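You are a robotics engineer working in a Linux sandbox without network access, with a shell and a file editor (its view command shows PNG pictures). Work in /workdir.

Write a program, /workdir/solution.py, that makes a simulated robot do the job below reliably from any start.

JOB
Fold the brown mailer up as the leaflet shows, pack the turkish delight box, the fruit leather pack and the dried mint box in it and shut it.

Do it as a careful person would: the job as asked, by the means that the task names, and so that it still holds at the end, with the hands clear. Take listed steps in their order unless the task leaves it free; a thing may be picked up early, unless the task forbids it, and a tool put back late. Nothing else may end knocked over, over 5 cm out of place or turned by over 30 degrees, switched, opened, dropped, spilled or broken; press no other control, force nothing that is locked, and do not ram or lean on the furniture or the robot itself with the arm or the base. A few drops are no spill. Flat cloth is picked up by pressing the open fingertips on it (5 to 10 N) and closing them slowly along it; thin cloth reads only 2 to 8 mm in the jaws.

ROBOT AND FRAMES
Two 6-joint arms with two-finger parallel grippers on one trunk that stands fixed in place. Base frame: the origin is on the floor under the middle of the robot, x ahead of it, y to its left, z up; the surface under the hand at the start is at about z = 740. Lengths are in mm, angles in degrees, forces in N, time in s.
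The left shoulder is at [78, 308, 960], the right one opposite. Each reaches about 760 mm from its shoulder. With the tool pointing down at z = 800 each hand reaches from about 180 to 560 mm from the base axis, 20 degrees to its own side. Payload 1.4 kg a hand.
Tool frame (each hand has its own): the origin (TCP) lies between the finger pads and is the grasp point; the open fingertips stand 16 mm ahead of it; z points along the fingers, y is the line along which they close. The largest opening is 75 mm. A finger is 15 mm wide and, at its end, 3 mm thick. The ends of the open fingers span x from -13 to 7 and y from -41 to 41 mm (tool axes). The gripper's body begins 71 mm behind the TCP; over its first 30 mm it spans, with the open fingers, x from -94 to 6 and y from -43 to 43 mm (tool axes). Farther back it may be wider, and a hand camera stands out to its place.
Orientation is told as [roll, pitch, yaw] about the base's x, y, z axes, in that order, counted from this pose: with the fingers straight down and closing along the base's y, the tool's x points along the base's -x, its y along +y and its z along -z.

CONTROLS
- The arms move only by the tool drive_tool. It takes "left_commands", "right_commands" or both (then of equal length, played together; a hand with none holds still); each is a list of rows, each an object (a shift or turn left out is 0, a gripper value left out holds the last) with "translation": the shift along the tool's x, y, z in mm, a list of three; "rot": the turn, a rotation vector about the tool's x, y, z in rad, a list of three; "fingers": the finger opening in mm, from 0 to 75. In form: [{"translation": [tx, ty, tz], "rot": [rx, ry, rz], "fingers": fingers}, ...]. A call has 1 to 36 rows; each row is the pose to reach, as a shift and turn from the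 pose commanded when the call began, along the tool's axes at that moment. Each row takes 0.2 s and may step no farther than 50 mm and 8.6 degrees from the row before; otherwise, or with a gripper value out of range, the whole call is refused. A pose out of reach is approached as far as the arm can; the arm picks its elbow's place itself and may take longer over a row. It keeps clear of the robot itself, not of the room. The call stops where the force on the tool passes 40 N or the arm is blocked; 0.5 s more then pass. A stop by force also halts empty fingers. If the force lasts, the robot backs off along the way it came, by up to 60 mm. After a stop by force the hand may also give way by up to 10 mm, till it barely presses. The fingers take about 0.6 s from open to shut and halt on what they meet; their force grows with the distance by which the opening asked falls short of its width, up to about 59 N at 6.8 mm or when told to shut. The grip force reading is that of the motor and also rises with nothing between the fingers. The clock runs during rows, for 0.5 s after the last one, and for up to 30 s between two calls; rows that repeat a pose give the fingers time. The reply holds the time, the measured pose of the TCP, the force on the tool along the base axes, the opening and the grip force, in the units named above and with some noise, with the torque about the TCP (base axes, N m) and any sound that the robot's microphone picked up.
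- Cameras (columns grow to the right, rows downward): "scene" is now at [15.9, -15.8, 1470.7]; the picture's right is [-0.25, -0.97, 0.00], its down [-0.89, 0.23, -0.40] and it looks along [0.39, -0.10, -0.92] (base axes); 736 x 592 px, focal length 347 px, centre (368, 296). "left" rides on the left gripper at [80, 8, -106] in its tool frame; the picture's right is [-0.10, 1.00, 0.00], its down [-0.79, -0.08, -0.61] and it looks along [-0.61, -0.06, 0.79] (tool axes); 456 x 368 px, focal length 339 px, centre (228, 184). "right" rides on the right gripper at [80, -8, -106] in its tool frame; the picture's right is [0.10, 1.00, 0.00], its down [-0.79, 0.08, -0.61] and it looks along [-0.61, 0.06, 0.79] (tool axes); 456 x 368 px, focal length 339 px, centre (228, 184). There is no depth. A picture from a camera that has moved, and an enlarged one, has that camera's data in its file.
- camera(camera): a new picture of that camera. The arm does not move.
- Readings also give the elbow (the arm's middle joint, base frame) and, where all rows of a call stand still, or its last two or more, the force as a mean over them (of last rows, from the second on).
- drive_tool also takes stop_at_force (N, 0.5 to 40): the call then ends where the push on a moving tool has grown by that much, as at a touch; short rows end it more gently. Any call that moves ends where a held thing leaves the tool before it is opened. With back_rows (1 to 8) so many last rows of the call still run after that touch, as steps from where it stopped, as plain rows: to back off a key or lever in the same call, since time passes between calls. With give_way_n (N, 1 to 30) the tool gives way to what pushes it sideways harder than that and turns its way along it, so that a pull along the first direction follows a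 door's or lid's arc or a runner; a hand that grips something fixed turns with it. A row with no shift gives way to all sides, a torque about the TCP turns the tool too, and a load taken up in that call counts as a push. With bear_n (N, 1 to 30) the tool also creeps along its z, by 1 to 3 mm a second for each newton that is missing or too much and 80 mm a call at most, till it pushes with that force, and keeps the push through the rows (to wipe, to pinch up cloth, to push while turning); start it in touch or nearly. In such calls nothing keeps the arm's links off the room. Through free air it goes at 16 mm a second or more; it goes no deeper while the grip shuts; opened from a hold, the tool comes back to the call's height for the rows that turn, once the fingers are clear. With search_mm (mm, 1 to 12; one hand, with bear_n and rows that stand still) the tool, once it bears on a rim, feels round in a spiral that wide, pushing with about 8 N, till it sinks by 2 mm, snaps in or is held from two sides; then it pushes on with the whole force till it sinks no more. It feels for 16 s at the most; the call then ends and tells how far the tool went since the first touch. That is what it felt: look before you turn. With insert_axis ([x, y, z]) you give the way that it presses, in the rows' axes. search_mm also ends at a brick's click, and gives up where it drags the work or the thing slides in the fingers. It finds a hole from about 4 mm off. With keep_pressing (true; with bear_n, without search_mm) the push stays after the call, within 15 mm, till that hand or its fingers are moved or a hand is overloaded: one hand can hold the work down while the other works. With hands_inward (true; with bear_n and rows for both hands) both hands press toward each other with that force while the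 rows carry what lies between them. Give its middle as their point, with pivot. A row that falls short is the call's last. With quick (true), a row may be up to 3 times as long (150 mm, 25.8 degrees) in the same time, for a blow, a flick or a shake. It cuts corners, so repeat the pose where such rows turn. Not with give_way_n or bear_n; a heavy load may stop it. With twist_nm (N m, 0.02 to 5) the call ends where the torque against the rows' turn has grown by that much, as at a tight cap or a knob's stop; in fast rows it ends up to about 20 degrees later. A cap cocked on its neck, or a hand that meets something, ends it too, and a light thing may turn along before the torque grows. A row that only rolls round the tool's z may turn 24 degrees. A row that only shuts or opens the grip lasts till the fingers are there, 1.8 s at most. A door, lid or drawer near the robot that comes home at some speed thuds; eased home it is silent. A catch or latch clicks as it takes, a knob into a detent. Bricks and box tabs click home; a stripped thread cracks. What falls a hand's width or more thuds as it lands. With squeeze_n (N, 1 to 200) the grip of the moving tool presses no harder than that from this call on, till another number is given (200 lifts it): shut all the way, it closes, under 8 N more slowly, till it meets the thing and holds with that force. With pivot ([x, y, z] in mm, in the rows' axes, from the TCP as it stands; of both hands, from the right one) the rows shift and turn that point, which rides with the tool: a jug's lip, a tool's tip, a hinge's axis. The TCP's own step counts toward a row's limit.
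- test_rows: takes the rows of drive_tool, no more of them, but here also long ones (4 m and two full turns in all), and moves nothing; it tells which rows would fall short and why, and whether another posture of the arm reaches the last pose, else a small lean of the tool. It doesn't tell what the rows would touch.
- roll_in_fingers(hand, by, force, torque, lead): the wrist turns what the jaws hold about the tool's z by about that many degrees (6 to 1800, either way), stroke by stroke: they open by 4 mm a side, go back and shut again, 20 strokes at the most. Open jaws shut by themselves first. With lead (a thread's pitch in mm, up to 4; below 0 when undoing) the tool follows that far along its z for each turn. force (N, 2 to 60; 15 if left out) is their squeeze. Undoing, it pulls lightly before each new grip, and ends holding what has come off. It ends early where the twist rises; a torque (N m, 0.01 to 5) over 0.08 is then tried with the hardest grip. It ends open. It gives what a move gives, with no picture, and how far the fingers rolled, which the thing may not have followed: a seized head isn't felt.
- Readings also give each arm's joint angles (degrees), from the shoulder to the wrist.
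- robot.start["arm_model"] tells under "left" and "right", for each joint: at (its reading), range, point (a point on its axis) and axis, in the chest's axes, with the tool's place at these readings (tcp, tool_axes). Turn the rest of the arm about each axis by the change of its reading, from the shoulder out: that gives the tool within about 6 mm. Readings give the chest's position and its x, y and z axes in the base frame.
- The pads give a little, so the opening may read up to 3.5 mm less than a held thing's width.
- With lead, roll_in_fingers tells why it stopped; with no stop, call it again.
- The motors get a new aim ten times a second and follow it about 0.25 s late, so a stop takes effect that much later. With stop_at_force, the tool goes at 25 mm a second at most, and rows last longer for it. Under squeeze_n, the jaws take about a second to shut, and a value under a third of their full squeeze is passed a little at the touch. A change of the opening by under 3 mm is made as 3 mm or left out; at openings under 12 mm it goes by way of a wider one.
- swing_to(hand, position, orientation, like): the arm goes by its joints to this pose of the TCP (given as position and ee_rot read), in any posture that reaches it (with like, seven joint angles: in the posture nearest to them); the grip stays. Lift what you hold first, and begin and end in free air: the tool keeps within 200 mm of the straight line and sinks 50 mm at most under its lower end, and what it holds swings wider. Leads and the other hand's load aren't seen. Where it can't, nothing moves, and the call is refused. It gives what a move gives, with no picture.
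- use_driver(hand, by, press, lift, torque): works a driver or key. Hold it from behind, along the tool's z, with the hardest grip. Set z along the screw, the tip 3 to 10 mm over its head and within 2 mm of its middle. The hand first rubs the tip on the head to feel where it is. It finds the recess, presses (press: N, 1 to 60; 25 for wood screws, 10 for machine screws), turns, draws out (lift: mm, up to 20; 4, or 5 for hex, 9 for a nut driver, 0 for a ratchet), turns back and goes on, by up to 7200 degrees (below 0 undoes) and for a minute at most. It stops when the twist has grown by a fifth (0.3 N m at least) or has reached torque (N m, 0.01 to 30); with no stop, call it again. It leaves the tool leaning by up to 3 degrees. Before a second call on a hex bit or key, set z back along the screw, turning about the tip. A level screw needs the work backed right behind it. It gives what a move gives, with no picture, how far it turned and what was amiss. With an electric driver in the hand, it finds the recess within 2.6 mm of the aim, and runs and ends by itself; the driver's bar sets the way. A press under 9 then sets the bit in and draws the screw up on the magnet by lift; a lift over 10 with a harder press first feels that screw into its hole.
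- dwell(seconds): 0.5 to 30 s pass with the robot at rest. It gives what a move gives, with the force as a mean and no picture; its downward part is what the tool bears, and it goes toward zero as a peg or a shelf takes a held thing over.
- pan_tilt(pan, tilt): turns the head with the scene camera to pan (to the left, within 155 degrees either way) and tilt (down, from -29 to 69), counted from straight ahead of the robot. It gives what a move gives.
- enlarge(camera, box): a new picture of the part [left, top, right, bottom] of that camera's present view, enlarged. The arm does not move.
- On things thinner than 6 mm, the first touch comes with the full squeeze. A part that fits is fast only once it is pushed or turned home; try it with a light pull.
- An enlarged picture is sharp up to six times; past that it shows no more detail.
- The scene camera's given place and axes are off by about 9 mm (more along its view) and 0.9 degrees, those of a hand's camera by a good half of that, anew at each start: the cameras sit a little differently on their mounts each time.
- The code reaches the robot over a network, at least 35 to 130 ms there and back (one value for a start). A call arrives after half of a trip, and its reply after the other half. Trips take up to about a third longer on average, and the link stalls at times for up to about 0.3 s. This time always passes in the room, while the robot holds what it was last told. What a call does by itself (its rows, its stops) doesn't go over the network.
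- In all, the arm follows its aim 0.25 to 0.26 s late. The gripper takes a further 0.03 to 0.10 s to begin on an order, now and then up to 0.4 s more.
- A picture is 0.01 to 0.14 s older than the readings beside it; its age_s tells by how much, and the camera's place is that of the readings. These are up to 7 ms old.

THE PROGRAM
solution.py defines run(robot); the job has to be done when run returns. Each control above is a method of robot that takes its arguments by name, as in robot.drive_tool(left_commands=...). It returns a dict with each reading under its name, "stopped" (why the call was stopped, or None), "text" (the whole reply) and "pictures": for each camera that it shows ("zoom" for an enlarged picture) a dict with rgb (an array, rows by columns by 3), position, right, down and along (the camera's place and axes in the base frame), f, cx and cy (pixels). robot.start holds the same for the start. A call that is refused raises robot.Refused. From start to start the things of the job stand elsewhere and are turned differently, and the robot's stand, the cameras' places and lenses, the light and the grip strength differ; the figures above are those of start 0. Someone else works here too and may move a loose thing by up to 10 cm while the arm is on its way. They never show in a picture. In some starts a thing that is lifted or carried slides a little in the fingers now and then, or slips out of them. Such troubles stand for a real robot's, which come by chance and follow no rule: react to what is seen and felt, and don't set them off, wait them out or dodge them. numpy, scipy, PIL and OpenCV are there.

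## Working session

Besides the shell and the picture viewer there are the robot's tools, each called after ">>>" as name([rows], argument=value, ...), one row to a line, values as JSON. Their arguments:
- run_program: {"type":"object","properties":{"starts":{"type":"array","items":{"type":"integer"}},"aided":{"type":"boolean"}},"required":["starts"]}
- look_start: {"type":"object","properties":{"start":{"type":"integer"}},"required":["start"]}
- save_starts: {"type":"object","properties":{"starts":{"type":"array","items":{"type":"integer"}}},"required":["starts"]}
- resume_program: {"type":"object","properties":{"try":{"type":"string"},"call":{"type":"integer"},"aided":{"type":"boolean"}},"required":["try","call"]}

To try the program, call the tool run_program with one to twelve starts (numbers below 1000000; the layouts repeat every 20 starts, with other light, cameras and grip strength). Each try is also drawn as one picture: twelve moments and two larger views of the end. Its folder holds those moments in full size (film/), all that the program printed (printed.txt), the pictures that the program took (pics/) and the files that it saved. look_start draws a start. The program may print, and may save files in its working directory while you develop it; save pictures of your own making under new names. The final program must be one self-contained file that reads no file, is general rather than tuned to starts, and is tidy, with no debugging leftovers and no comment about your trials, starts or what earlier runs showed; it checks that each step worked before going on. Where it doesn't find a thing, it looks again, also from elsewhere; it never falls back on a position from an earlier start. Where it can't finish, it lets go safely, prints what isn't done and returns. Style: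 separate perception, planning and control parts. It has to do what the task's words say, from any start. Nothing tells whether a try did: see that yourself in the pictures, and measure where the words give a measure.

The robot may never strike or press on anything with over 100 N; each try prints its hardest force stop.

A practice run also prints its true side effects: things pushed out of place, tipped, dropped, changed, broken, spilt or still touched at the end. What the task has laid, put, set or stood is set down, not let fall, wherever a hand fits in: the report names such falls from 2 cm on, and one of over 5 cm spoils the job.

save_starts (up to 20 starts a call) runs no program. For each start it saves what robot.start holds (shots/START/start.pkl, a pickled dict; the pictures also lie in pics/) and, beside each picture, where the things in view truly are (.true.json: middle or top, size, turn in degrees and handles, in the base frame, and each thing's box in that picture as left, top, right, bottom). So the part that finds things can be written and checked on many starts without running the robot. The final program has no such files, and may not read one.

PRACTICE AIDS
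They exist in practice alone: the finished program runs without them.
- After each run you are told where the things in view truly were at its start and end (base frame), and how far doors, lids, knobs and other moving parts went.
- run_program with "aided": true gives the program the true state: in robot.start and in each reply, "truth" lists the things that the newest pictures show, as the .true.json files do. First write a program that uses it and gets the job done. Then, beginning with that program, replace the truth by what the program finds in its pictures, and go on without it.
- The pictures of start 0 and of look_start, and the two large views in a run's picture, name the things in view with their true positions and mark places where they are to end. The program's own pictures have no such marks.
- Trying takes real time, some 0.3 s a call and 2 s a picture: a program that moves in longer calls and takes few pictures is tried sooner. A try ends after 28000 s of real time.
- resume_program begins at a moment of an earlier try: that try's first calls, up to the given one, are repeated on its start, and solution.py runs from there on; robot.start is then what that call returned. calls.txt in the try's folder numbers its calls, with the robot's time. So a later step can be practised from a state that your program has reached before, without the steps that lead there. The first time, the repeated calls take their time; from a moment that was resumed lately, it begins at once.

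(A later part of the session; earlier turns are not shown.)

```bash
cd /workdir; cat src/d_perception.py
```

```text
# ================================================================ perception

Item = namedtuple('Item', 'name size tint')             # the tint is counted from that of the table
ITEMS = (Item('turkish delight box', vec(100, 52, 22), vec(.28, -.26)),
         Item('fruit leather pack', vec(85, 48, 18), vec(.38, .58)),
         Item('dried mint box', vec(70, 45, 18), vec(-.35, .15)))
CELL = 4.
GRID = np.stack(np.meshgrid(np.arange(60, 900, CELL), np.arange(-660, 660, CELL), indexing='ij'), -1)
FINGER_END = vec(4.8, 0, -.3)                           # what a hand camera sees of the fingers, from the tip
FINGER_SPAN = 78.


def block(item, pose, floor=TABLE):
    """The corners of an item that lies at (x, y, yaw)."""
    corners = np.array([(x, y, z) for z in (0, 1) for x, y in ((-.5, -.5), (.5, -.5), (.5, .5), (-.5, .5))]) * item.size
    return corners @ turn(UP, pose[2]).T + (*pose[:2], floor)


def cells(points):
    """Columns and rows in a map of the table."""
    return ((np.asarray(points)[..., :2] - GRID[0, 0]) / CELL)[..., ::-1]


def covered(outlines):
    """A map of the table in which these convex outlines are filled."""
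    area = np.zeros(GRID.shape[:2], np.uint8)
    for outline in outlines:
        cv2.fillConvexPoly(area, cv2.convexHull(np.round(cells(outline)).astype(np.int32)), 1)
    return area > 0


def distance_to(area):
    """For each cell of a map, how far it lies from the area."""
    return cv2.distanceTransform((~area).astype(np.uint8), cv2.DIST_L2, 5) * CELL


def sample(image, pixels):
    pixels = np.asarray(pixels, np.float32)
    flat = pixels.reshape(-1, pixels.shape[-2], 2)
    found = cv2.remap(image, flat, None, cv2.INTER_LINEAR, borderMode=cv2.BORDER_REPLICATE)
    return found.reshape(pixels.shape[:-1] + image.shape[2:])


class View:
    """A picture and the camera that took it."""

    def __init__(self, picture):
        self.rgb = np.asarray(picture['rgb'], np.float32)
        self.place = np.array(picture['position'], float)
        self.axes = Rotation.from_matrix(np.column_stack([picture[k] for k in ('right', 'down', 'along')])).as_matrix()
        self.f, self.centre = picture['f'], vec(picture['cx'], picture['cy']) - .5
        self.light = np.log(self.rgb.mean(2) + 12)
        smooth = np.log(cv2.GaussianBlur(self.rgb, (0, 0), 1.5) + 3)
        warmth, greenness = smooth[..., 0] - smooth[..., 2], smooth[..., 1] - (smooth[..., 0] + smooth[..., 2]) / 2
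        tan = (warmth > .25) & (np.abs(greenness - .05) < .08) & (self.light > 4.5)
        if not tan.any():
            tan[:] = True
        dark = self.light < np.median(self.light[tan]) - .8
        grey = warmth < np.percentile(warmth[tan], 30) + np.where(dark, .15, -.22)
        tint = -np.diff(np.log(cv2.GaussianBlur(self.rgb, (0, 0), .8) + 8), axis=2)
        self.tint = tint - np.median(tint[tan & (self.light >= np.median(self.light[tan]))], 0)
        self.robot = cv2.morphologyEx(grey.astype(np.uint8), cv2.MORPH_OPEN, np.ones((5, 5)))
        self.clear = cv2.distanceTransform(np.pad(1 - self.robot, 1), cv2.DIST_L2, 3)[1:-1, 1:-1]

    def moved(self, rot, shift, pivot=np.zeros(3)):
        """The same picture from a camera that is turned about a pivot and then shifted."""
        view = copy.copy(self)
        view.place, view.axes = rot @ (self.place - pivot) + pivot + shift, rot @ self.axes
        return view

    def project(self, points):
        local = (np.asarray(points) - self.place) @ self.axes
        return self.centre + self.f * local[..., :2] / np.maximum(local[..., 2:], 1)

    def ray(self, pixels):
        flat = (np.asarray(pixels, float) - self.centre) / self.f
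        return np.concatenate([flat, np.ones_like(flat[..., :1])], -1) @ self.axes.T

    def at_height(self, pixels, z):
        ray = self.ray(pixels)
        return self.place + ray * ((z - self.place[2]) / np.minimum(ray[..., 2:], -1e-3))

    def from_above(self, image):
        """An image of this view's size, laid out as a map of the table."""
        return sample(image, self.project(np.dstack([GRID, np.full(GRID.shape[:2], TABLE)])))


def find_item(view, item, floor=TABLE):
    """The (x, y, yaw) of an item, from the patch of its colour; None if it is not in view."""
    strength = view.tint @ item.tint / (item.tint @ item.tint)
    stray = np.abs(view.tint @ (item.tint[::-1] * [1, -1])) / (item.tint @ item.tint)
    sure, likely = (cv2.morphologyEx(((strength > .5) & (stray < limit) & (view.light > 3.5)).astype(np.uint8), cv2.MORPH_CLOSE, np.ones((5, 5)))
                    for limit in (.15 + .2 * strength, .3 + .5 * strength))
    _, labels, stats, _ = cv2.connectedComponentsWithStats(cv2.morphologyEx(sure, cv2.MORPH_OPEN, np.ones((3, 3))))
    evidence = np.where(likely, 1., np.where(view.robot, 0., -1.))
    sums = np.pad(evidence.cumsum(1), ((0, 0), (1, 0)))

    def overlap(pose):
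        """Coloured less other pixels within the item's silhouette, and the size of that."""
        hull = cv2.convexHull(view.project(block(item, pose, floor)).astype(np.float32))[:, 0]
        rows = np.arange(max(0, np.ceil(hull[:, 1].min())), min(len(sums) - 1, hull[:, 1].max())).astype(int)
        a, b = hull, np.roll(hull, -1, 0)
        share = (rows[:, None] - a[:, 1]) / (b[:, 1] - a[:, 1] + 1e-6)
        cuts = np.where((share >= -1e-3) & (share <= 1.001), a[:, 0] + share * (b[:, 0] - a[:, 0]), np.nan)
        ends = np.clip(np.column_stack([np.nanmin(cuts, 1), np.nanmax(cuts, 1)]) + .5, 0, sums.shape[1] - 1.001)
        whole, part = ends.astype(int), ends % 1
        totals = sums[rows[:, None], whole] * (1 - part) + sums[rows[:, None], whole + 1] * part
        return (totals[:, 1] - totals[:, 0]).sum(), cv2.contourArea(hull)
    best, found = .3, None
    for label in 1 + np.flatnonzero(stats[1:, cv2.CC_STAT_AREA] > 60):
        patch = view.at_height(np.argwhere(labels == label)[:, ::-1], floor + .7 * item.size[2])[:, :2]
        middle, extent, _ = cv2.minAreaRect(patch.astype(np.float32))
        if not 20 < max(extent) < 1.6 * item.size[0] or not 100 < middle[0] < 850 or abs(middle[1]) > 650:
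            continue
        pose = max((vec(*middle, yaw) for yaw in range(0, 180, 15)), key=lambda p: overlap(p)[0])
        for stride in (8, 8, 4, 4, 2, 2, 1, 1):
            pose = max((pose + stride * vec(*d) for d in itertools.product((0, -1, 1), repeat=3)), key=lambda p: overlap(p)[0])
        score, area = overlap(pose)
        if score / area > best:
            best, found = score / area, pose
    return found


def _rims(spacing=5):
    """Points along the cut edges and creases of the blank: panel, place, direction, outward direction, is a crease."""
    rims = []
    for index, (name, panel) in enumerate(PANELS.items()):
        children = [p for p in PANELS.values() if p.parent == name]
        for a, b in zip(panel.outline, np.roll(panel.outline, -1, 0)):
            out = cross(unit(b - a), UP)
            out *= np.sign(out @ (a - panel.outline.mean(0)))
            count = max(1, int(np.linalg.norm(b - a) / spacing))
            for point in a + np.outer(np.arange(.5, count) / count, b - a):
                if not any(inside(child.outline, point + out) > 0 for child in children):
                    rims.append((index, point, unit(b - a), out, out @ panel.out < -.999))
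    return [np.array(column) for column in zip(*rims)]


RIM_PANEL, RIM_POINT, RIM_ALONG, RIM_OUT, RIM_CREASE = _rims()


def find_blank(view):
    """Roughly where the flat blank lies: where the picture brightens outward all along its outline."""
    light = view.from_above(cv2.GaussianBlur(view.light, (0, 0), 1.5))
    slope = np.dstack([cv2.Sobel(light, cv2.CV_32F, 0, 1), cv2.Sobel(light, cv2.CV_32F, 1, 0)]) / 8
    slope *= ((view.from_above(view.clear) > 4) / (np.linalg.norm(slope, axis=2) + .02))[..., None]
    border = np.all([inside(panel.outline, RIM_POINT + 6 * RIM_OUT) < 0 for panel in PANELS.values()], 0)
    half, best = 80, (-np.inf,)
    slope = np.pad(cv2.GaussianBlur(slope, (0, 0), 1), ((half, half), (half, half), (0, 0)))
    for yaw in np.arange(-270, 90, 2.5):
        rot = turn(UP, yaw)[:2, :2]
        pattern = np.zeros((2 * half + 1, 2 * half + 1, 2), np.float32)
        pattern[tuple(np.round(RIM_POINT[border, :2] @ rot.T / CELL).astype(int).T + half)] = RIM_OUT[border, :2] @ rot.T
        score = cv2.matchTemplate(slope, pattern, cv2.TM_CCORR)
        best = max(best, (score.max(), *GRID[np.unravel_index(score.argmax(), score.shape)], yaw))
    return Mailer(*best[1:])


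class Table:
    """The even surface round the things whose outlines are known: where it ends, and where something else stands on it."""

    def __init__(self, view, known):
        colour = view.from_above(np.log(cv2.GaussianBlur(view.rgb, (0, 0), 1.2) + 12))
        slope = np.hypot(cv2.Sobel(colour, cv2.CV_32F, 1, 0), cv2.Sobel(colour, cv2.CV_32F, 0, 1)).max(2) / 8
        things = distance_to(covered(known)) < 18
        tint = view.from_above(view.tint)
        even = (slope < .025) & (np.abs(tint).max(2) < .2) & ~things
        _, labels = cv2.connectedComponents((distance_to(~even) > 6).astype(np.uint8), connectivity=4)
        parts = [labels == n for n in np.unique(labels[distance_to(things) < 30]) if n > 0]
        parts = [(np.percentile(colour[part].mean(1), 70), part) for part in parts
                 if np.count_nonzero(part) > 300 and np.abs(np.median(tint[part], 0)).max() < .07]
        if not parts:
            raise Failure('the table is not in view')
        area = np.any([part for light, part in parts if light > max(p[0] for p in parts) - .35], 0)
        self._inside = distance_to(~covered([GRID[area]])) + 6
        other = distance_to((distance_to(area) < 10) | things) > 24
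        self._free = distance_to(other & (GRID[..., 0] > 480)) - 24

    def inside(self, points):
        """How far the points lie, at the least, inside the table's edge."""
        return sample(self._inside, cells(points).reshape(-1, 2)).min()

    def free(self, points):
        """How far the points lie, at the least, from what stands at the back."""
        return sample(self._free, cells(points).reshape(-1, 2)).min()


class Outline:
    """The edges of the mailer that a camera would see, and how well the picture bears them out."""

    def __init__(self, view, box):
        places = [box.place(name) for name in PANELS]
        rot = np.array([r for r, _ in places])[RIM_PANEL]
        middle = np.einsum('nij,nj->ni', rot, RIM_POINT) + np.array([s for _, s in places])[RIM_PANEL]
        pixels = view.project(middle)
        along = view.project(middle + np.einsum('nij,nj->ni', rot, RIM_ALONG)) - pixels
        length = np.linalg.norm(along, axis=1) + 1e-9
        normal = along[:, ::-1] * [1, -1] / length[:, None]
        across = ((view.project(middle + np.einsum('nij,nj->ni', rot, RIM_OUT)) - pixels) * normal).sum(1)
        normal *= np.where(across < 0, -1, 1)[:, None]
        face = np.sign(((view.project(middle + rot[:, :, 2]) - pixels) * normal).sum(1))
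        towards = np.sign(((view.place - middle) * rot[:, :, 2]).sum(1))
        scale = view.f / np.linalg.norm(middle - view.place, axis=1)

        def card_depth(px):
            ray, nearest = view.ray(px), np.full(len(px), np.inf)
            for (r, shift), panel in zip(places, PANELS.values()):
                start, way = (view.place - shift) @ r, ray @ r
                depth = -start[2] / np.where(np.abs(way[:, 2]) < 1e-6, 1e-6, way[:, 2])
                nearest = np.where(inside(panel.outline, start + way * depth[:, None]) > 0, np.minimum(nearest, depth), nearest)
            return nearest
        depth = (middle - view.place) @ view.axes[:, 2]
        seen = (card_depth(pixels) > depth - 6) & (length > .35 * scale) & (sample(view.clear, pixels) > 3)
        on_table = np.isinf(card_depth(pixels + normal * 4 * scale[:, None]))
        self.on_table, self.normal, self.scale, self.panel = on_table[seen], normal[seen], scale[seen], RIM_PANEL[seen]
        self.groove = RIM_CREASE[seen] & (np.abs([box.angle(name) for name in PANELS])[self.panel] < 25)
        self.points = RIM_POINT[seen] + np.outer(np.where(on_table, face, towards * RIM_CREASE)[seen] * CARD / 2, UP)

    def pixels(self, view, box):
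        places = [box.place(name) for name in PANELS]
        rot, shift = (np.array(part)[self.panel] for part in zip(*places))
        return view.project(np.einsum('nij,nj->ni', rot, self.points) + shift)

    def strength(self, view, pixels, blur):
        """From 0 to 1 for each edge point, for any number of proposed places of them."""
        light = cv2.GaussianBlur(view.light, (0, 0), blur)
        slope = np.dstack([cv2.Sobel(light, cv2.CV_32F, 1, 0), cv2.Sobel(light, cv2.CV_32F, 0, 1)]) * (blur / 8)
        slope[view.clear < 2 * blur] = 0
        slope = sample(slope, pixels)
        across = (slope * self.normal).sum(-1)
        along = np.abs((slope * self.normal[:, ::-1] * [1, -1]).sum(-1))
        step = np.maximum(np.where(self.on_table, across, np.abs(across)) - along, 0)
        aside = self.normal * (2 * blur + 3 * self.scale[:, None])
        groove = np.minimum(sample(light, pixels + aside), sample(light, pixels - aside)) - sample(light, pixels)
        step = np.where(self.groove, np.maximum(groove, 0) * (slope != 0).any(-1) * .7, step)
        return step / (step + .03)

    def offsets(self, view, pixels, reach):
        """How far along its normal each edge is found in the picture, and how clearly."""
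        steps = np.arange(-reach - 8, reach + 8.1, .5)
        tangent = self.normal[:, ::-1] * [1, -1] * self.scale[:, None]
        line = pixels[:, None] + steps[:, None] * self.normal[:, None]
        profile = np.mean([sample(view.light, line + t * tangent[:, None]) for t in (-2, -1, 0, 1, 2)], 0)
        width = 3.5 * np.median(self.scale)
        step = gaussian_filter1d(profile, 2, order=1) * 4
        groove = gaussian_filter1d(profile, max(2., width), order=2) * width ** 2 * 3
        dark = gaussian_filter1d(profile, 2.5, order=2) * 9
        response = np.where(self.groove[:, None], groove, np.where(self.on_table[:, None], step, np.maximum(np.abs(step), dark)))
        response = np.where((np.abs(steps) <= reach) & (sample(view.clear, line) > 4), response, 0)
        best = (response * (1 - .5 * (steps / reach) ** 2)).argmax(1)
        peak = np.maximum(response[np.arange(len(best)), best], 0)
        return steps[best], peak / (peak + .05) * (np.abs(steps[best]) < reach - .4)


def agreement(view, box):
    """How clearly the picture shows the edges that this state would have, from 0 to about .6."""
    outline = Outline(view, box)
    if np.count_nonzero(~outline.groove) < 25:
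        return 0.
    return outline.strength(view, outline.pixels(view, box), 1.2)[~outline.groove].mean()


def linearised(scene, x, which):
    """The outline for these parameters, its pixels, and their change with each of the named parameters."""
    view, box = scene(x)
    outline = Outline(view, box)
    pixels = outline.pixels(view, box)
    return view, outline, pixels, np.array([(outline.pixels(*scene(x + .1 * np.eye(len(x))[i])) - pixels) / .1 for i in which])


def search(scene, x, spans, blur):
    """The best parameters on a grid round x; scene(x) gives a view and a mailer."""
    which = np.flatnonzero(spans)
    view, outline, pixels, change = linearised(scene, x, which)
    if len(pixels) < 20:
        return x
    speeds = np.sqrt((change ** 2).sum(2).mean(1))
    axes = [np.linspace(-s, s, 2 * int(s * v / (1.3 * blur)) + 3) for s, v in zip(np.asarray(spans)[which], speeds)]
    grid = np.stack(np.meshgrid(*axes), -1).reshape(-1, len(which))
    scores = np.concatenate([outline.strength(view, pixels + np.tensordot(part, change, 1), blur).mean(1)
                             for part in np.array_split(grid, len(grid) // 8000 + 1)])
    best = x.copy()
    best[which] += grid[scores.argmax()]
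    return best


def polish(scene, x, prior, spread, reaches=(9, 6, 4, 3)):
    """Least squares on the edges found near the outline, held to the prior by its spread. Also gives the covariance."""
    x, firmness = x.copy(), np.diag(np.asarray(spread, float) ** -2)
    information = firmness
    for reach in reaches:
        view, outline, pixels, change = linearised(scene, x, range(len(x)))
        if len(pixels) < 10:
            break
        offset, weight = outline.offsets(view, pixels, reach)
        jacobian, move = (change * outline.normal).sum(2).T, np.zeros(len(x))
        for _ in range(5):
            w = weight ** 2 / (1 + ((offset - jacobian @ move) / (reach / 4)) ** 2) ** 2 / 4
            information = jacobian.T @ (w[:, None] * jacobian) + firmness
            move = np.linalg.solve(information, jacobian.T @ (w * offset) + firmness @ (prior - x))
        x += move
    return x, np.linalg.inv(information)


def fingertips(bright):
    """The pixels of both finger ends, in a hand camera's picture in which all but the open fingers is bright."""
    ends = []
    for left, right in ((60, 228), (228, 396)):
        part = cv2.resize(cv2.GaussianBlur(bright[90:240, left:right], (0, 0), .7), None, fx=4, fy=4, interpolation=cv2.INTER_CUBIC)
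        dark = part < (np.percentile(part, 4) + np.percentile(part, 50)) / 2
        _, labels, stats, _ = cv2.connectedComponentsWithStats(dark.astype(np.uint8))
        rows, columns = np.nonzero(labels == 1 + stats[1:, cv2.CC_STAT_AREA].argmax())
        top = rows.min() + np.argmax(np.bincount(rows - rows.min()) >= 18)
        ends.append(((columns[(rows >= top) & (rows < top + 8)].mean() - 1.5) / 4 + left, (top - 2) / 4 + 90))
    return np.array(ends)


def locate_camera(view, box, span):
    """Where a camera truly is, from its picture of the flat blank: the view, and the covariance of its turn and shift."""
    def scene(x):
        return view.moved(spin(view.axes @ x[:3]), x[3:], view.place), box
    x = search(scene, np.zeros(6), (1.4 * span, 1.4 * span, span, 0, 0, 0), 3)
    x, covariance = polish(scene, x, np.zeros(6), (4, 4, 4, 20, 20, 20), (14, 10, 7, 5, 4, 3))
    return scene(x)[0], covariance


def follow(view, box, panels, span):
    """The state of the mailer near the expected one. The named panels may be bent otherwise by so many degrees."""
    names = [name for name in PANELS if name in panels]

    def scene(x):
        return view, box.put(x[:3]).bent(dict(zip(names, x[3:])))
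    prior = vec(*box.pose, *[box.angle(name) for name in names])
    x = search(scene, prior, (span, span, span / 3.5, *np.zeros(len(names))), 3 if span < 40 else 5)
    for i, name in enumerate(names, 3):
        states = [x + change * np.eye(len(x))[i] for change in np.arange(-panels[name], panels[name] + 1, 3)]
        x = max(states, key=lambda state: support(*scene(state)) - abs(state[i] - prior[i]) / panels[name])
    return scene(polish(scene, x, prior, (span, span, span / 3, *[panels[name] / 2 for name in names]))[0])[1]


def support(view, box):
    """How many more of this state's edge points the picture shows than chance would give."""
    outline = Outline(view, box)
    return (outline.strength(view, outline.pixels(view, box), 1.6) - .2).sum() if len(outline.points) else 0.


class Eyes:
    """The three cameras, put right by what they show of the flat blank and of the fingers."""

    def __init__(self, robot, arms):
        self.robot, self.arms = robot, arms
        self.head_turn, self.head_shift = np.zeros(3), np.zeros(3)
        self.mount_turn = {hand: np.zeros(3) for hand in HANDS}
        self.backdrop = {hand: 0. for hand in HANDS}
        self.sightings = {hand: [] for hand in HANDS}
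        self.head, self.mount = None, {}
        for hand in HANDS:
            if hand in robot.start['pictures'] and arms.width(hand) > 72:
                self._note_fingers(hand, View(robot.start['pictures'][hand]))

    def turn_head(self, pan, tilt=66):
        self.robot.pan_tilt(pan=pan, tilt=tilt)
        self.head = self._from_head(self.robot.camera(camera='scene')['pictures']['scene'])
        return self.head

    def _from_head(self, picture):
        view = View(picture)
        return view.moved(spin(self.head_turn), self.head_shift, view.place)

    def close_up(self, middle, reach):
        """An enlarged picture of what lies within reach of a place."""
        half = reach * self.head.f / np.linalg.norm(middle - self.head.place) * vec(1, .8)
        size = vec(*self.head.light.shape[::-1])
        centre = np.clip(self.head.project(middle), half, size - half)
        box = np.round([*(centre - half), *(centre + half)]).astype(int).tolist()
        return self._from_head(self.robot.enlarge(camera='scene', box=box)['pictures']['zoom'])

    def blank(self):
        """Find the flat blank anywhere on the table."""
        for pan, tilt in ((0, 66), (-30, 62), (30, 62), (0, 50)):
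            box = find_blank(self.turn_head(pan, tilt))
            view = self.close_up(box.at(0, 85, 0), 330)
            box = follow(view, box, {}, 12)
            if agreement(view, box) > .22:
                break
        else:
            raise Failure('the flat mailer is not in view')
        if tilt != 66:
            self.turn_head(0)
        return box

    def level_head(self, box):
        """Correct the head camera's tilt and height by the flat blank, whose size is known."""
        view = self.close_up(box.at(0, 85, 0), 300)

        def scene(x):
            return view.moved(spin((x[3], x[4], 0)), x[5] * UP, view.place), box.put(x[:3])
        prior = vec(*box.pose, 0, 0, 0)
        x = polish(scene, search(scene, prior, (15, 15, 4, 0, 0, 0), 3), prior, (50, 50, 10, .9, .9, 12), (12, 9, 6, 4, 3, 3))[0]
        if agreement(*scene(x)) < .25:
            raise Failure('the flat mailer is not seen clearly')
        self.head_turn, self.head_shift = self.head_turn + (x[3], x[4], 0), self.head_shift + x[5] * UP
        self.head = self.head.moved(spin((x[3], x[4], 0)), x[5] * UP, self.head.place)
        return scene(x)[1]

    def mailer(self, box, panels):
        """The mailer as it is now, given how it is expected."""
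        standing = box.angle('back wall') > 45
        for span in (20, 110):
            view = self.close_up(box.at(0, 10, 90) if standing else box.at(0, 70, 0), (230 if standing else 280) + span)
            found = follow(view, box, panels, span)
            if agreement(view, found) > .22:
                return found
        raise Failure('the mailer is not seen clearly')

    def item(self, item):
        """Find an item on the table with the head camera."""
        for pan, tilt in ((0, 66), (35, 60), (-35, 60), (0, 45)):
            pose = find_item(self.turn_head(pan, tilt), item)
            if pose is not None:
                break
        if tilt != 66:
            self.turn_head(0)
        if pose is None:
            raise Failure('the %s is not in view' % item.name)
        return pose

    def _note_fingers(self, hand, view):
        """Learn from the open fingers in a hand camera's picture how the camera sits on the hand."""
        self.backdrop[hand] = np.maximum(self.backdrop[hand], view.rgb[..., 0] - .5 * view.rgb[..., 2])
        tip, rot = self.arms.told_pose(hand)
        view = view.moved(rot.T, -tip, tip)
        rays = view.ray(fingertips(self.backdrop[hand]))
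        depths = np.linalg.lstsq(np.column_stack([-rays[0], rays[1]]), vec(0, FINGER_SPAN, 0), rcond=None)[0]
        off = FINGER_END - view.place - depths @ rays / 2
        self.mount[hand] = view.place - FINGER_END + (off if np.linalg.norm(off) < 18 else 0), view.axes

    def _hand_camera(self, hand, linkage, mount_turn, joints):
        tip, rot, _ = linkage.forward(joints)
        place, axes = self.mount[hand]
        return tip + rot @ (FINGER_END + spin(mount_turn) @ place), rot @ spin(mount_turn) @ axes

    def from_hand(self, hand):
        """A picture from a hand whose fingers are wide open."""
        view = View(self.robot.camera(camera=hand)['pictures'][hand])
        self._note_fingers(hand, view)
        view.place, view.axes = self._hand_camera(hand, self.arms.linkage[hand], self.mount_turn[hand], self.arms.joints(hand))
        return view

    def sight_blank(self, hand, box):
        """Add a sighting of the flat blank, and return the errors of the arm that explain all sightings best."""
        view, covariance = locate_camera(self.from_hand(hand), box, 8 if len(self.sightings[hand]) < 3 else 4)
        if agreement(view, box) > .26:
            weight = np.linalg.inv(np.linalg.cholesky(covariance + np.diag(np.repeat([.2, .9], 3) ** 2)))
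            self.sightings[hand].append((self.arms.joints(hand), view.place, view.axes, weight))

        def misfit(x):
            parts, linkage = [x / np.repeat([3, 14, .4], [6, 3, 3]) / 2], Linkage(hand, x[:9])
            for joints, place, axes, weight in self.sightings[hand]:
                model_place, model_axes = self._hand_camera(hand, linkage, x[9:], joints)
                parts.append(weight @ np.r_[spin_of(axes.T @ model_axes), model_place - place] / 2)
            return np.concatenate(parts)
        x = least_squares(misfit, np.zeros(12), loss='soft_l1').x
        self.mount_turn[hand] = x[9:]
        return x[:9]
```

```bash
cd /workdir; cat src/e_planning.py
```

```text
# ================================================================== planning

TRUNK = 150.                                            # the robot's own front
PARKED = vec(-15, -20, 95, 70, 90, 0)                   # joint angles that leave the head camera a free view
Places = namedtuple('Places', 'front sides lid')


class Grasp(namedtuple('Grasp', 'hand panel point slant flip')):
    """A pinch on a panel: the point, the slant from square to the crease, and the side that the hand's camera is on."""

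    def way(self, box, grip=0, down=0., back=0.):
        along = turn(UP, self.slant) @ -PANELS[self.panel].out
        rot = box.place(self.panel)[0] @ tool_axes(along, self.flip * cross(UP, along))
        return Way(box.on(self.panel, (*self.point, 0)) - back * rot[:, 2], rot, grip, -down * UP)

    def outward(self, box):
        return box.place(self.panel)[0] @ PANELS[self.panel].out


def grasp_for(hand, purpose):
    panel, (u, v), slant, flip = {
        'front wall': ('front wall', (55, -107), 20, -1),
        'anchor': ('front wall', (48, -100), 40, -1),
        'front ear': (hand + ' front ear', (122, -97), -80, 1),
        'back ear': (hand + ' back ear', (120, 85), -17, 1),
        'low back wall': (hand + ' back ear', (122, 92), 9, 1),
        'high back wall': (hand + ' back ear', (122, 92), 45, 1),
        'side': (hand + ' inner wall', (205, 0), -15, 1),
        'wing': (hand + ' lid wing', (118, 188), 45, 1),
        'flap': ('tuck flap', (30, 270), -38, 1)}[purpose]
    s = SIDE[hand]
    return Grasp(hand, panel, (s * u, v), s * slant, s * flip)


def parked(linkage):
    return Way(*linkage.forward(PARKED)[:2], 75)


def upright(box, hand, out=0., back=0.):
    """The tool closing along u, leaned toward its own side and toward the robot."""
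    return box.tool(cos(back) * vec(-SIDE[hand] * sin(out), 0, -cos(out)) + vec(0, sin(back), 0), (0, -1, 0))


def stand_by(box, hand):
    return box.way((SIDE[hand] * 235, -20, 170), upright(box, hand, 35))


def hull(way):
    return way.tip + HULL @ way.rot.T


def lever_way(box, hand, place, finger, rock, grip, force=(0, 0, 0), both=False):
    """The open hand astride the front wall, rocked toward the lid, with its outer (1) or inner (-1) finger at a place."""
    rot = box.axes @ turn((-1, 0, 0), rock) @ tool_axes(-UP, (SIDE[hand], 0, 0))
    point = vec(0, 37 * finger * np.sign(-rot[:, 1] @ box.axes[:, 1]), 0)
    return Way(box.at(*place) - rot @ point, rot, grip, box.axes @ vec(*force), point * (not both))


def scoop_ways(grasp, box, bent, depth, gap, clear):
    """To get one finger under an edge that stands off the table, and close on the panel while bending it up.

    Gives the ways to come near, to enter and to close, and the grasp that results."""
    end, out = grasp.way(bent, down=4), grasp.outward(bent)
    normal, along = bent.place(grasp.panel)[0][:, 2], end.rot[:, 2]
    under = box.on(grasp.panel, vec(*grasp.point, 0) + depth * PANELS[grasp.panel].out) - depth * out - (CARD / 2 + clear) * normal
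    short = max(0, (TABLE + 3 - under[2]) / out[2])
    under, end = under + short * out, end._replace(tip=end.tip + short * out)
    touch = under + (clear + 4) * normal

    def way(finger, grip, force=(0, 0, 0)):
        return Way(finger + normal * grip / 2, end.rot, grip, force)
    return ([way(under - 45 * along + 25 * UP, gap), way(under - 28 * along, gap)],
            [way(under - 14 * along, gap), way(under, gap, 2 * along * (short > 0))],
            [way(touch, gap - 2 * clear - 8), way(touch + .1 * (end.tip - touch), 10), way(touch + .3 * (end.tip - touch), 0), end],
            grasp._replace(point=tuple(vec(*grasp.point) + short * PANELS[grasp.panel].out[:2])))


def side_bent(box, hand, outer, inner):
    """The side when it is led by its inner wall: the middle one of its three creases gives little."""
    return box.bent(side_angles(hand, outer, 2 + .1 * inner, inner))


def inward(box, hand, angle):
    """The direction in which an outer wall rises at this angle."""
    return box.axes @ vec(-SIDE[hand] * sin(angle), 0, cos(angle))


def roll_ways(box, hand):
    """To stand a creased side up between the fingers and roll its inner wall down: ways to come near, raise, and squeeze."""
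    s, rest = SIDE[hand], box.angle(hand + ' outer wall')

    def way(finger, lean, back, grip, push=(0, 0, 0)):
        rot = box.tool(-cos(back) * vec(s * cos(lean), 0, sin(lean)) + vec(0, sin(back), 0), (0, -1, 0))
        return Way(finger + grip / 2 * inward(box, hand, lean), rot, grip, push)

    def outer_finger(angle, height, lean, back, grip, push=0., off=0.):
        finger = box.at(s * (93.4 + height * cos(angle)), 32, CARD / 2 + height * sin(angle)) - (CARD / 2 + off) * inward(box, hand, angle)
        return way(finger, lean, back, grip, push * inward(box, hand, angle))

    def inner_finger(out, up, lean):
        finger = box.at(s * (93.4 + 72 * cos(rest) + out), 32, CARD / 2 + 72 * sin(rest) + up)
        return way(finger - 66 * inward(box, hand, lean), lean, 34, 66)
    raised = [outer_finger(a, 50, max(30, a - 25), 30 + 10 * (a - rest) / (90 - rest), 50, 1.5 * (a - rest) / 40)
              for a in np.linspace(rest + 12, 90, 6)]
    return ([inner_finger(30, 100, 50), inner_finger(25, 48, 50)],
            [inner_finger(-10, 42, 38), outer_finger(rest + 8, 50, 30, 30, 54, off=3), *raised],
            [outer_finger(90, 42, 78, 44, 45, 1), outer_finger(90, 32, 88, 50, 38, 1),
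             outer_finger(90, 32, 90, 50, 10), outer_finger(90, 32, 90, 50, 10)._replace(grip=0)])


def wing_way(box, hand, out, front, rear, along=178, push=0.):
    """The fingers so far outside a wing's crease, and so far before and behind the lid."""
    s, rot = SIDE[hand], box.place('lid')[0]
    return Way(box.on('lid', (s * (81.7 + out), along, (front - rear) / 2)), rot @ tool_axes((-s * cos(35), -sin(35), 0), (0, 1, 0)),
               front + rear, -s * push * rot[:, 0])


def corner_way(box, hand, lid, flap, wider=0., lift=0., squeezed=False):
    """The hand astride the corner of lid and flap, with the force that holds them at these angles."""
    s, reach, bent = SIDE[hand], 42, box.bent({'lid': lid, 'tuck flap': flap})
    lid_axes, flap_axes = bent.place('lid')[0], bent.place('tuck flap')[0]
    rear, front = bent.on('lid', (s * 5, 231.8 - reach, -CARD / 2)), bent.on('tuck flap', (s * 5, 231.8 + reach, -CARD / 2))
    across = unit(rear - front)
    if across[2] < -sin(10):
        across = cos(10) * box.axes[:, 1] - sin(10) * UP
    width = (rear - front) @ lid_axes[:, 2] / (across @ lid_axes[:, 2])
    down, out = cross(across, box.axes[:, 0]), s * box.axes[:, 0]
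    lid_torque = 6 * (lid - max(box.angle('lid'), sprung_back(lid)))
    if squeezed:
        force = lid_torque / 110 * lid_axes[:, 2] - 4.5 * lid_axes[:, 1]
    else:
        press = 5 * (flap - max(box.angle('tuck flap'), sprung_back(flap))) / reach
        force = press * flap_axes[:, 2] - (press * (reach + 110 * cos(flap)) - lid_torque) / (110 * sin(flap)) * flap_axes[:, 1]
    return Way(front + width / 2 * across - lift * down, tool_axes(cos(25) * down - sin(25) * out, out), min(75, width + wider), force)


def lid_way(box, hand, lid, back, grip, press=0., lift=0.):
    """The rear finger on the lid, with the tool leaned toward the robot."""
    s, bent = SIDE[hand], box.bent({'lid': lid})
    rot = turn(box.axes[:, 0], back) @ box.tool((-s * sin(25), 0, -cos(25)), (s, 0, 0))
    across = rot[:, 1] * np.sign(rot[:, 1] @ box.axes[:, 1])
    return Way(bent.on('lid', (s * 5, 190, -CARD / 2)) - grip / 2 * across + lift * UP, rot, grip, press * bent.place('lid')[0][:, 2])


def footprint(box):
    return [box.on(name, panel.outline) for name, panel in PANELS.items()]


def room_for(table, box):
    """How far the flat blank stays from what stands on the table."""
    return table.free(box.at(0, 0, 0) + RIM_POINT @ box.axes.T)


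def work_places(table):
    """Where the mailer is to lie while its front wall, its sides and its lid are folded."""
    def best(poses, front):
        def merit(box):
            support = table.inside([box.at(u, front, 0) for u in (-70, 70)])
            return min(0, support - 15) + min(0, room_for(table, box) - 30)
        return max((Mailer(*pose) for pose in poses), key=merit)
    return Places(best(FRONT_POSES, -130), best(SIDE_POSES, -57), Mailer(390, 0, -90))


FRONT_POSES = [(390, -40, -88)]
SIDE_POSES = [(350, 0, -90)]


def busy_area(table, blank, places):
    """For each cell of the table, how far it lies from where the blank and the hands that fold it will be."""
    swept = drag_route(table, blank, places.front) + places.front.towards(places.sides, 6)
    beside = [[box.at(u, v, 0) for u in (-270, 270) for v in (-150, 120)] for box in (places.sides, places.lid)]
    return distance_to(covered([outline for box in swept for outline in footprint(box)] + beside))


def reachable(linkage, table, way, margin=6):
    points = hull(way)
    return linkage.margin(way.tip, way.rot) > margin and points[:, 0].min() > TRUNK + 25 and table.free(points) > 5


def item_way(pose, lean, height=0., grip=75, down=0.):
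    """The hand across an item, with its camera toward the item's yaw."""
    along = vec(cos(pose[2]), sin(pose[2]), 0)
    return Way(vec(*pose[:2], TABLE + height), tool_axes(sin(lean) * along - cos(lean) * UP, along), grip, -down * UP)


def item_grasp(linkage, table, pose):
    """The pose and the least lean with which an item can be taken, or None."""
    options = [(vec(*pose[:2], pose[2] + flip), lean) for flip in (0, 180) for lean in range(-28, 9, 4)]
    options = [(abs(lean) - .2 * min(30, linkage.margin(*item_way(turned, lean)[:2])), turned, lean) for turned, lean in options
               if all(reachable(linkage, table, item_way(turned, lean, height)) for height in (0, 70))]
    return min(options, key=lambda option: option[0])[1:] if options else None


def finger_room(item, pose, others):
    """The free gap beside an item where the fingers come down."""
    side = vec(-sin(pose[2]), cos(pose[2]), 0)
    spots = vec(*pose[:2], 0) + np.array([d * side + a * cross(side, UP) for d in (-item.size[1] / 2, item.size[1] / 2) for a in (-22, 0, 22)])
    return min([100.] + [-inside(other[:4], spots).max() for other in others])


def resting_place(linkage, table, busy, others, item, lean):
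    """A free place for an item out of the way of the folding, from which it is easy to take again."""
    s, options = SIDE[linkage.hand], []
    for x, y, yaw in itertools.product(range(240, 640, 20), range(200, 540, 20), (-60, -30, 0, 30, 90, 150, 180)):
        pose = vec(x, -s * y, -s * yaw)
        corners = block(item._replace(size=item.size + (20, 50, 0)), pose)
        room = min([table.inside(corners), table.free(corners) - 20] + [-inside(other[:4], np.vstack([corners, corners.mean(0)])).max() for other in others]
                   + [-inside(corners[:4], other).max() for other in others])
        if room > 10:
            clear = sample(busy, cells(corners)).min()
            options.append((min(clear, 35) - .03 * np.hypot(x - 400, y - 380) - .02 * abs(yaw - 90), pose))
    for _, pose in sorted(options, key=lambda option: -option[0]):
        if all(reachable(linkage, table, item_way(pose, lean, height), 10) for height in (0, 70)):
            return pose
    raise Failure('there is no room to put the %s aside' % item.name)


def pressing(linkage, place, down=0., drag=np.zeros(3)):
    """The shut fingers on a place, leaned a little toward their own shoulder."""
    out = unit((place - linkage.shoulder) * (1, 1, 0))
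    return Way(place, tool_axes(.15 * out - UP, -out), 0, drag - down * UP)


def drag_route(table, box, goal):
    """The states through which the blank slides to its goal, straight or round a corner, keeping off what stands there."""
    routes = [box.towards(goal, 8)] + [box.towards(via, 6) + via.towards(goal, 4) for via in (
        goal.put((x, *goal.pose[1:])) for x in (min(box.pose[0], goal.pose[0]), goal.pose[0] - 50))]
    return max(routes, key=lambda route: min(25, *[room_for(table, state) for state in route[1:]]))


def drag_points(linkages, table, box, goal):
    """Where the hands press on the blank to slide it: both if they can, else the nearer one alone."""
    def lean(hand, place):
        way = pressing(linkages[hand], place)
        try:
            rot = linkages[hand].forward(linkages[hand].solve(way))[1]
        except Failure:
            return np.inf
        return np.linalg.norm(spin_of(rot.T @ way.rot))
    spots = [(u, 0, CARD) for u in (-190, -125, -50, 50, 125, 190)] + [(u, v, CARD) for u in (-60, 60) for v in (90, 180)]
    cost = {(hand, spot): max(lean(hand, state.at(*spot)) + 1000 * (table.inside(state.at(*spot)) < 25 or state.at(*spot)[0] < TRUNK + 90)
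                              for state in [box] + box.towards(goal, 2)) for hand in HANDS for spot in spots}
    pairs = [(cost['left', a] + cost['right', b] + .05 * np.linalg.norm(vec(*a) + b - (0, 100, 0)), {'left': a, 'right': b})
             for a in spots for b in spots if min((state.at(*a) - state.at(*b))[1] for state in (box, goal)) > 190]
    if pairs and min(pair[0] for pair in pairs) < 50:
        return min(pairs, key=lambda pair: pair[0])[1]
    hand = 'right' if box.origin[1] < 0 else 'left'
    return {hand: min(spots, key=lambda spot: cost[hand, spot] + .1 * np.hypot(spot[0], spot[1] - 60))}


def sighting_ways(linkage, table, box, count=9):
    """Poses from which a hand's camera sees the flat blank, as unlike in their joint angles as can be."""
    s, options = SIDE[linkage.hand], []
    for tilt, heading, roll in itertools.product((5, 25, 45, 62), range(0, 360, 30), range(0, 360, 30)):
        rot = tool_axes((sin(tilt) * cos(heading), sin(tilt) * sin(heading), -cos(tilt)), (cos(roll), sin(roll), 0))
        sight = rot @ vec(-.61, .06 * s, .79)
        for distance in (270, 330, 390) if sight[2] < -.7 else ():
            way = Way(box.at(s * 20, 40, 0) - distance * sight - rot @ vec(80, -8 * s, -122), rot, 75)
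            points = hull(way)
            if points[:, 2].min() > TABLE + 60 and points[:, 0].min() > TRUNK + 45 and table.free(points) > 40 and reachable(linkage, table, way, 10):
                options.append((linkage.inverse(way.tip, rot) * (2, 2, 1.5, 1, 1, .5), way))
                break
    if not options:
        raise Failure('the %s hand finds no place to look at the mailer from' % linkage.hand)
    chosen = [min(options, key=lambda option: np.linalg.norm(option[0] - np.mean([o[0] for o in options], 0)))]
    while len(chosen) < count:
        chosen.append(max(options, key=lambda option: min(np.linalg.norm(option[0] - c[0]) for c in chosen)))
    tour = [chosen.pop(0)]
    while chosen:
        tour.append(chosen.pop(int(np.argmin([np.linalg.norm(c[0] - tour[-1][0]) for c in chosen]))))
    return [way for _, way in tour]
```

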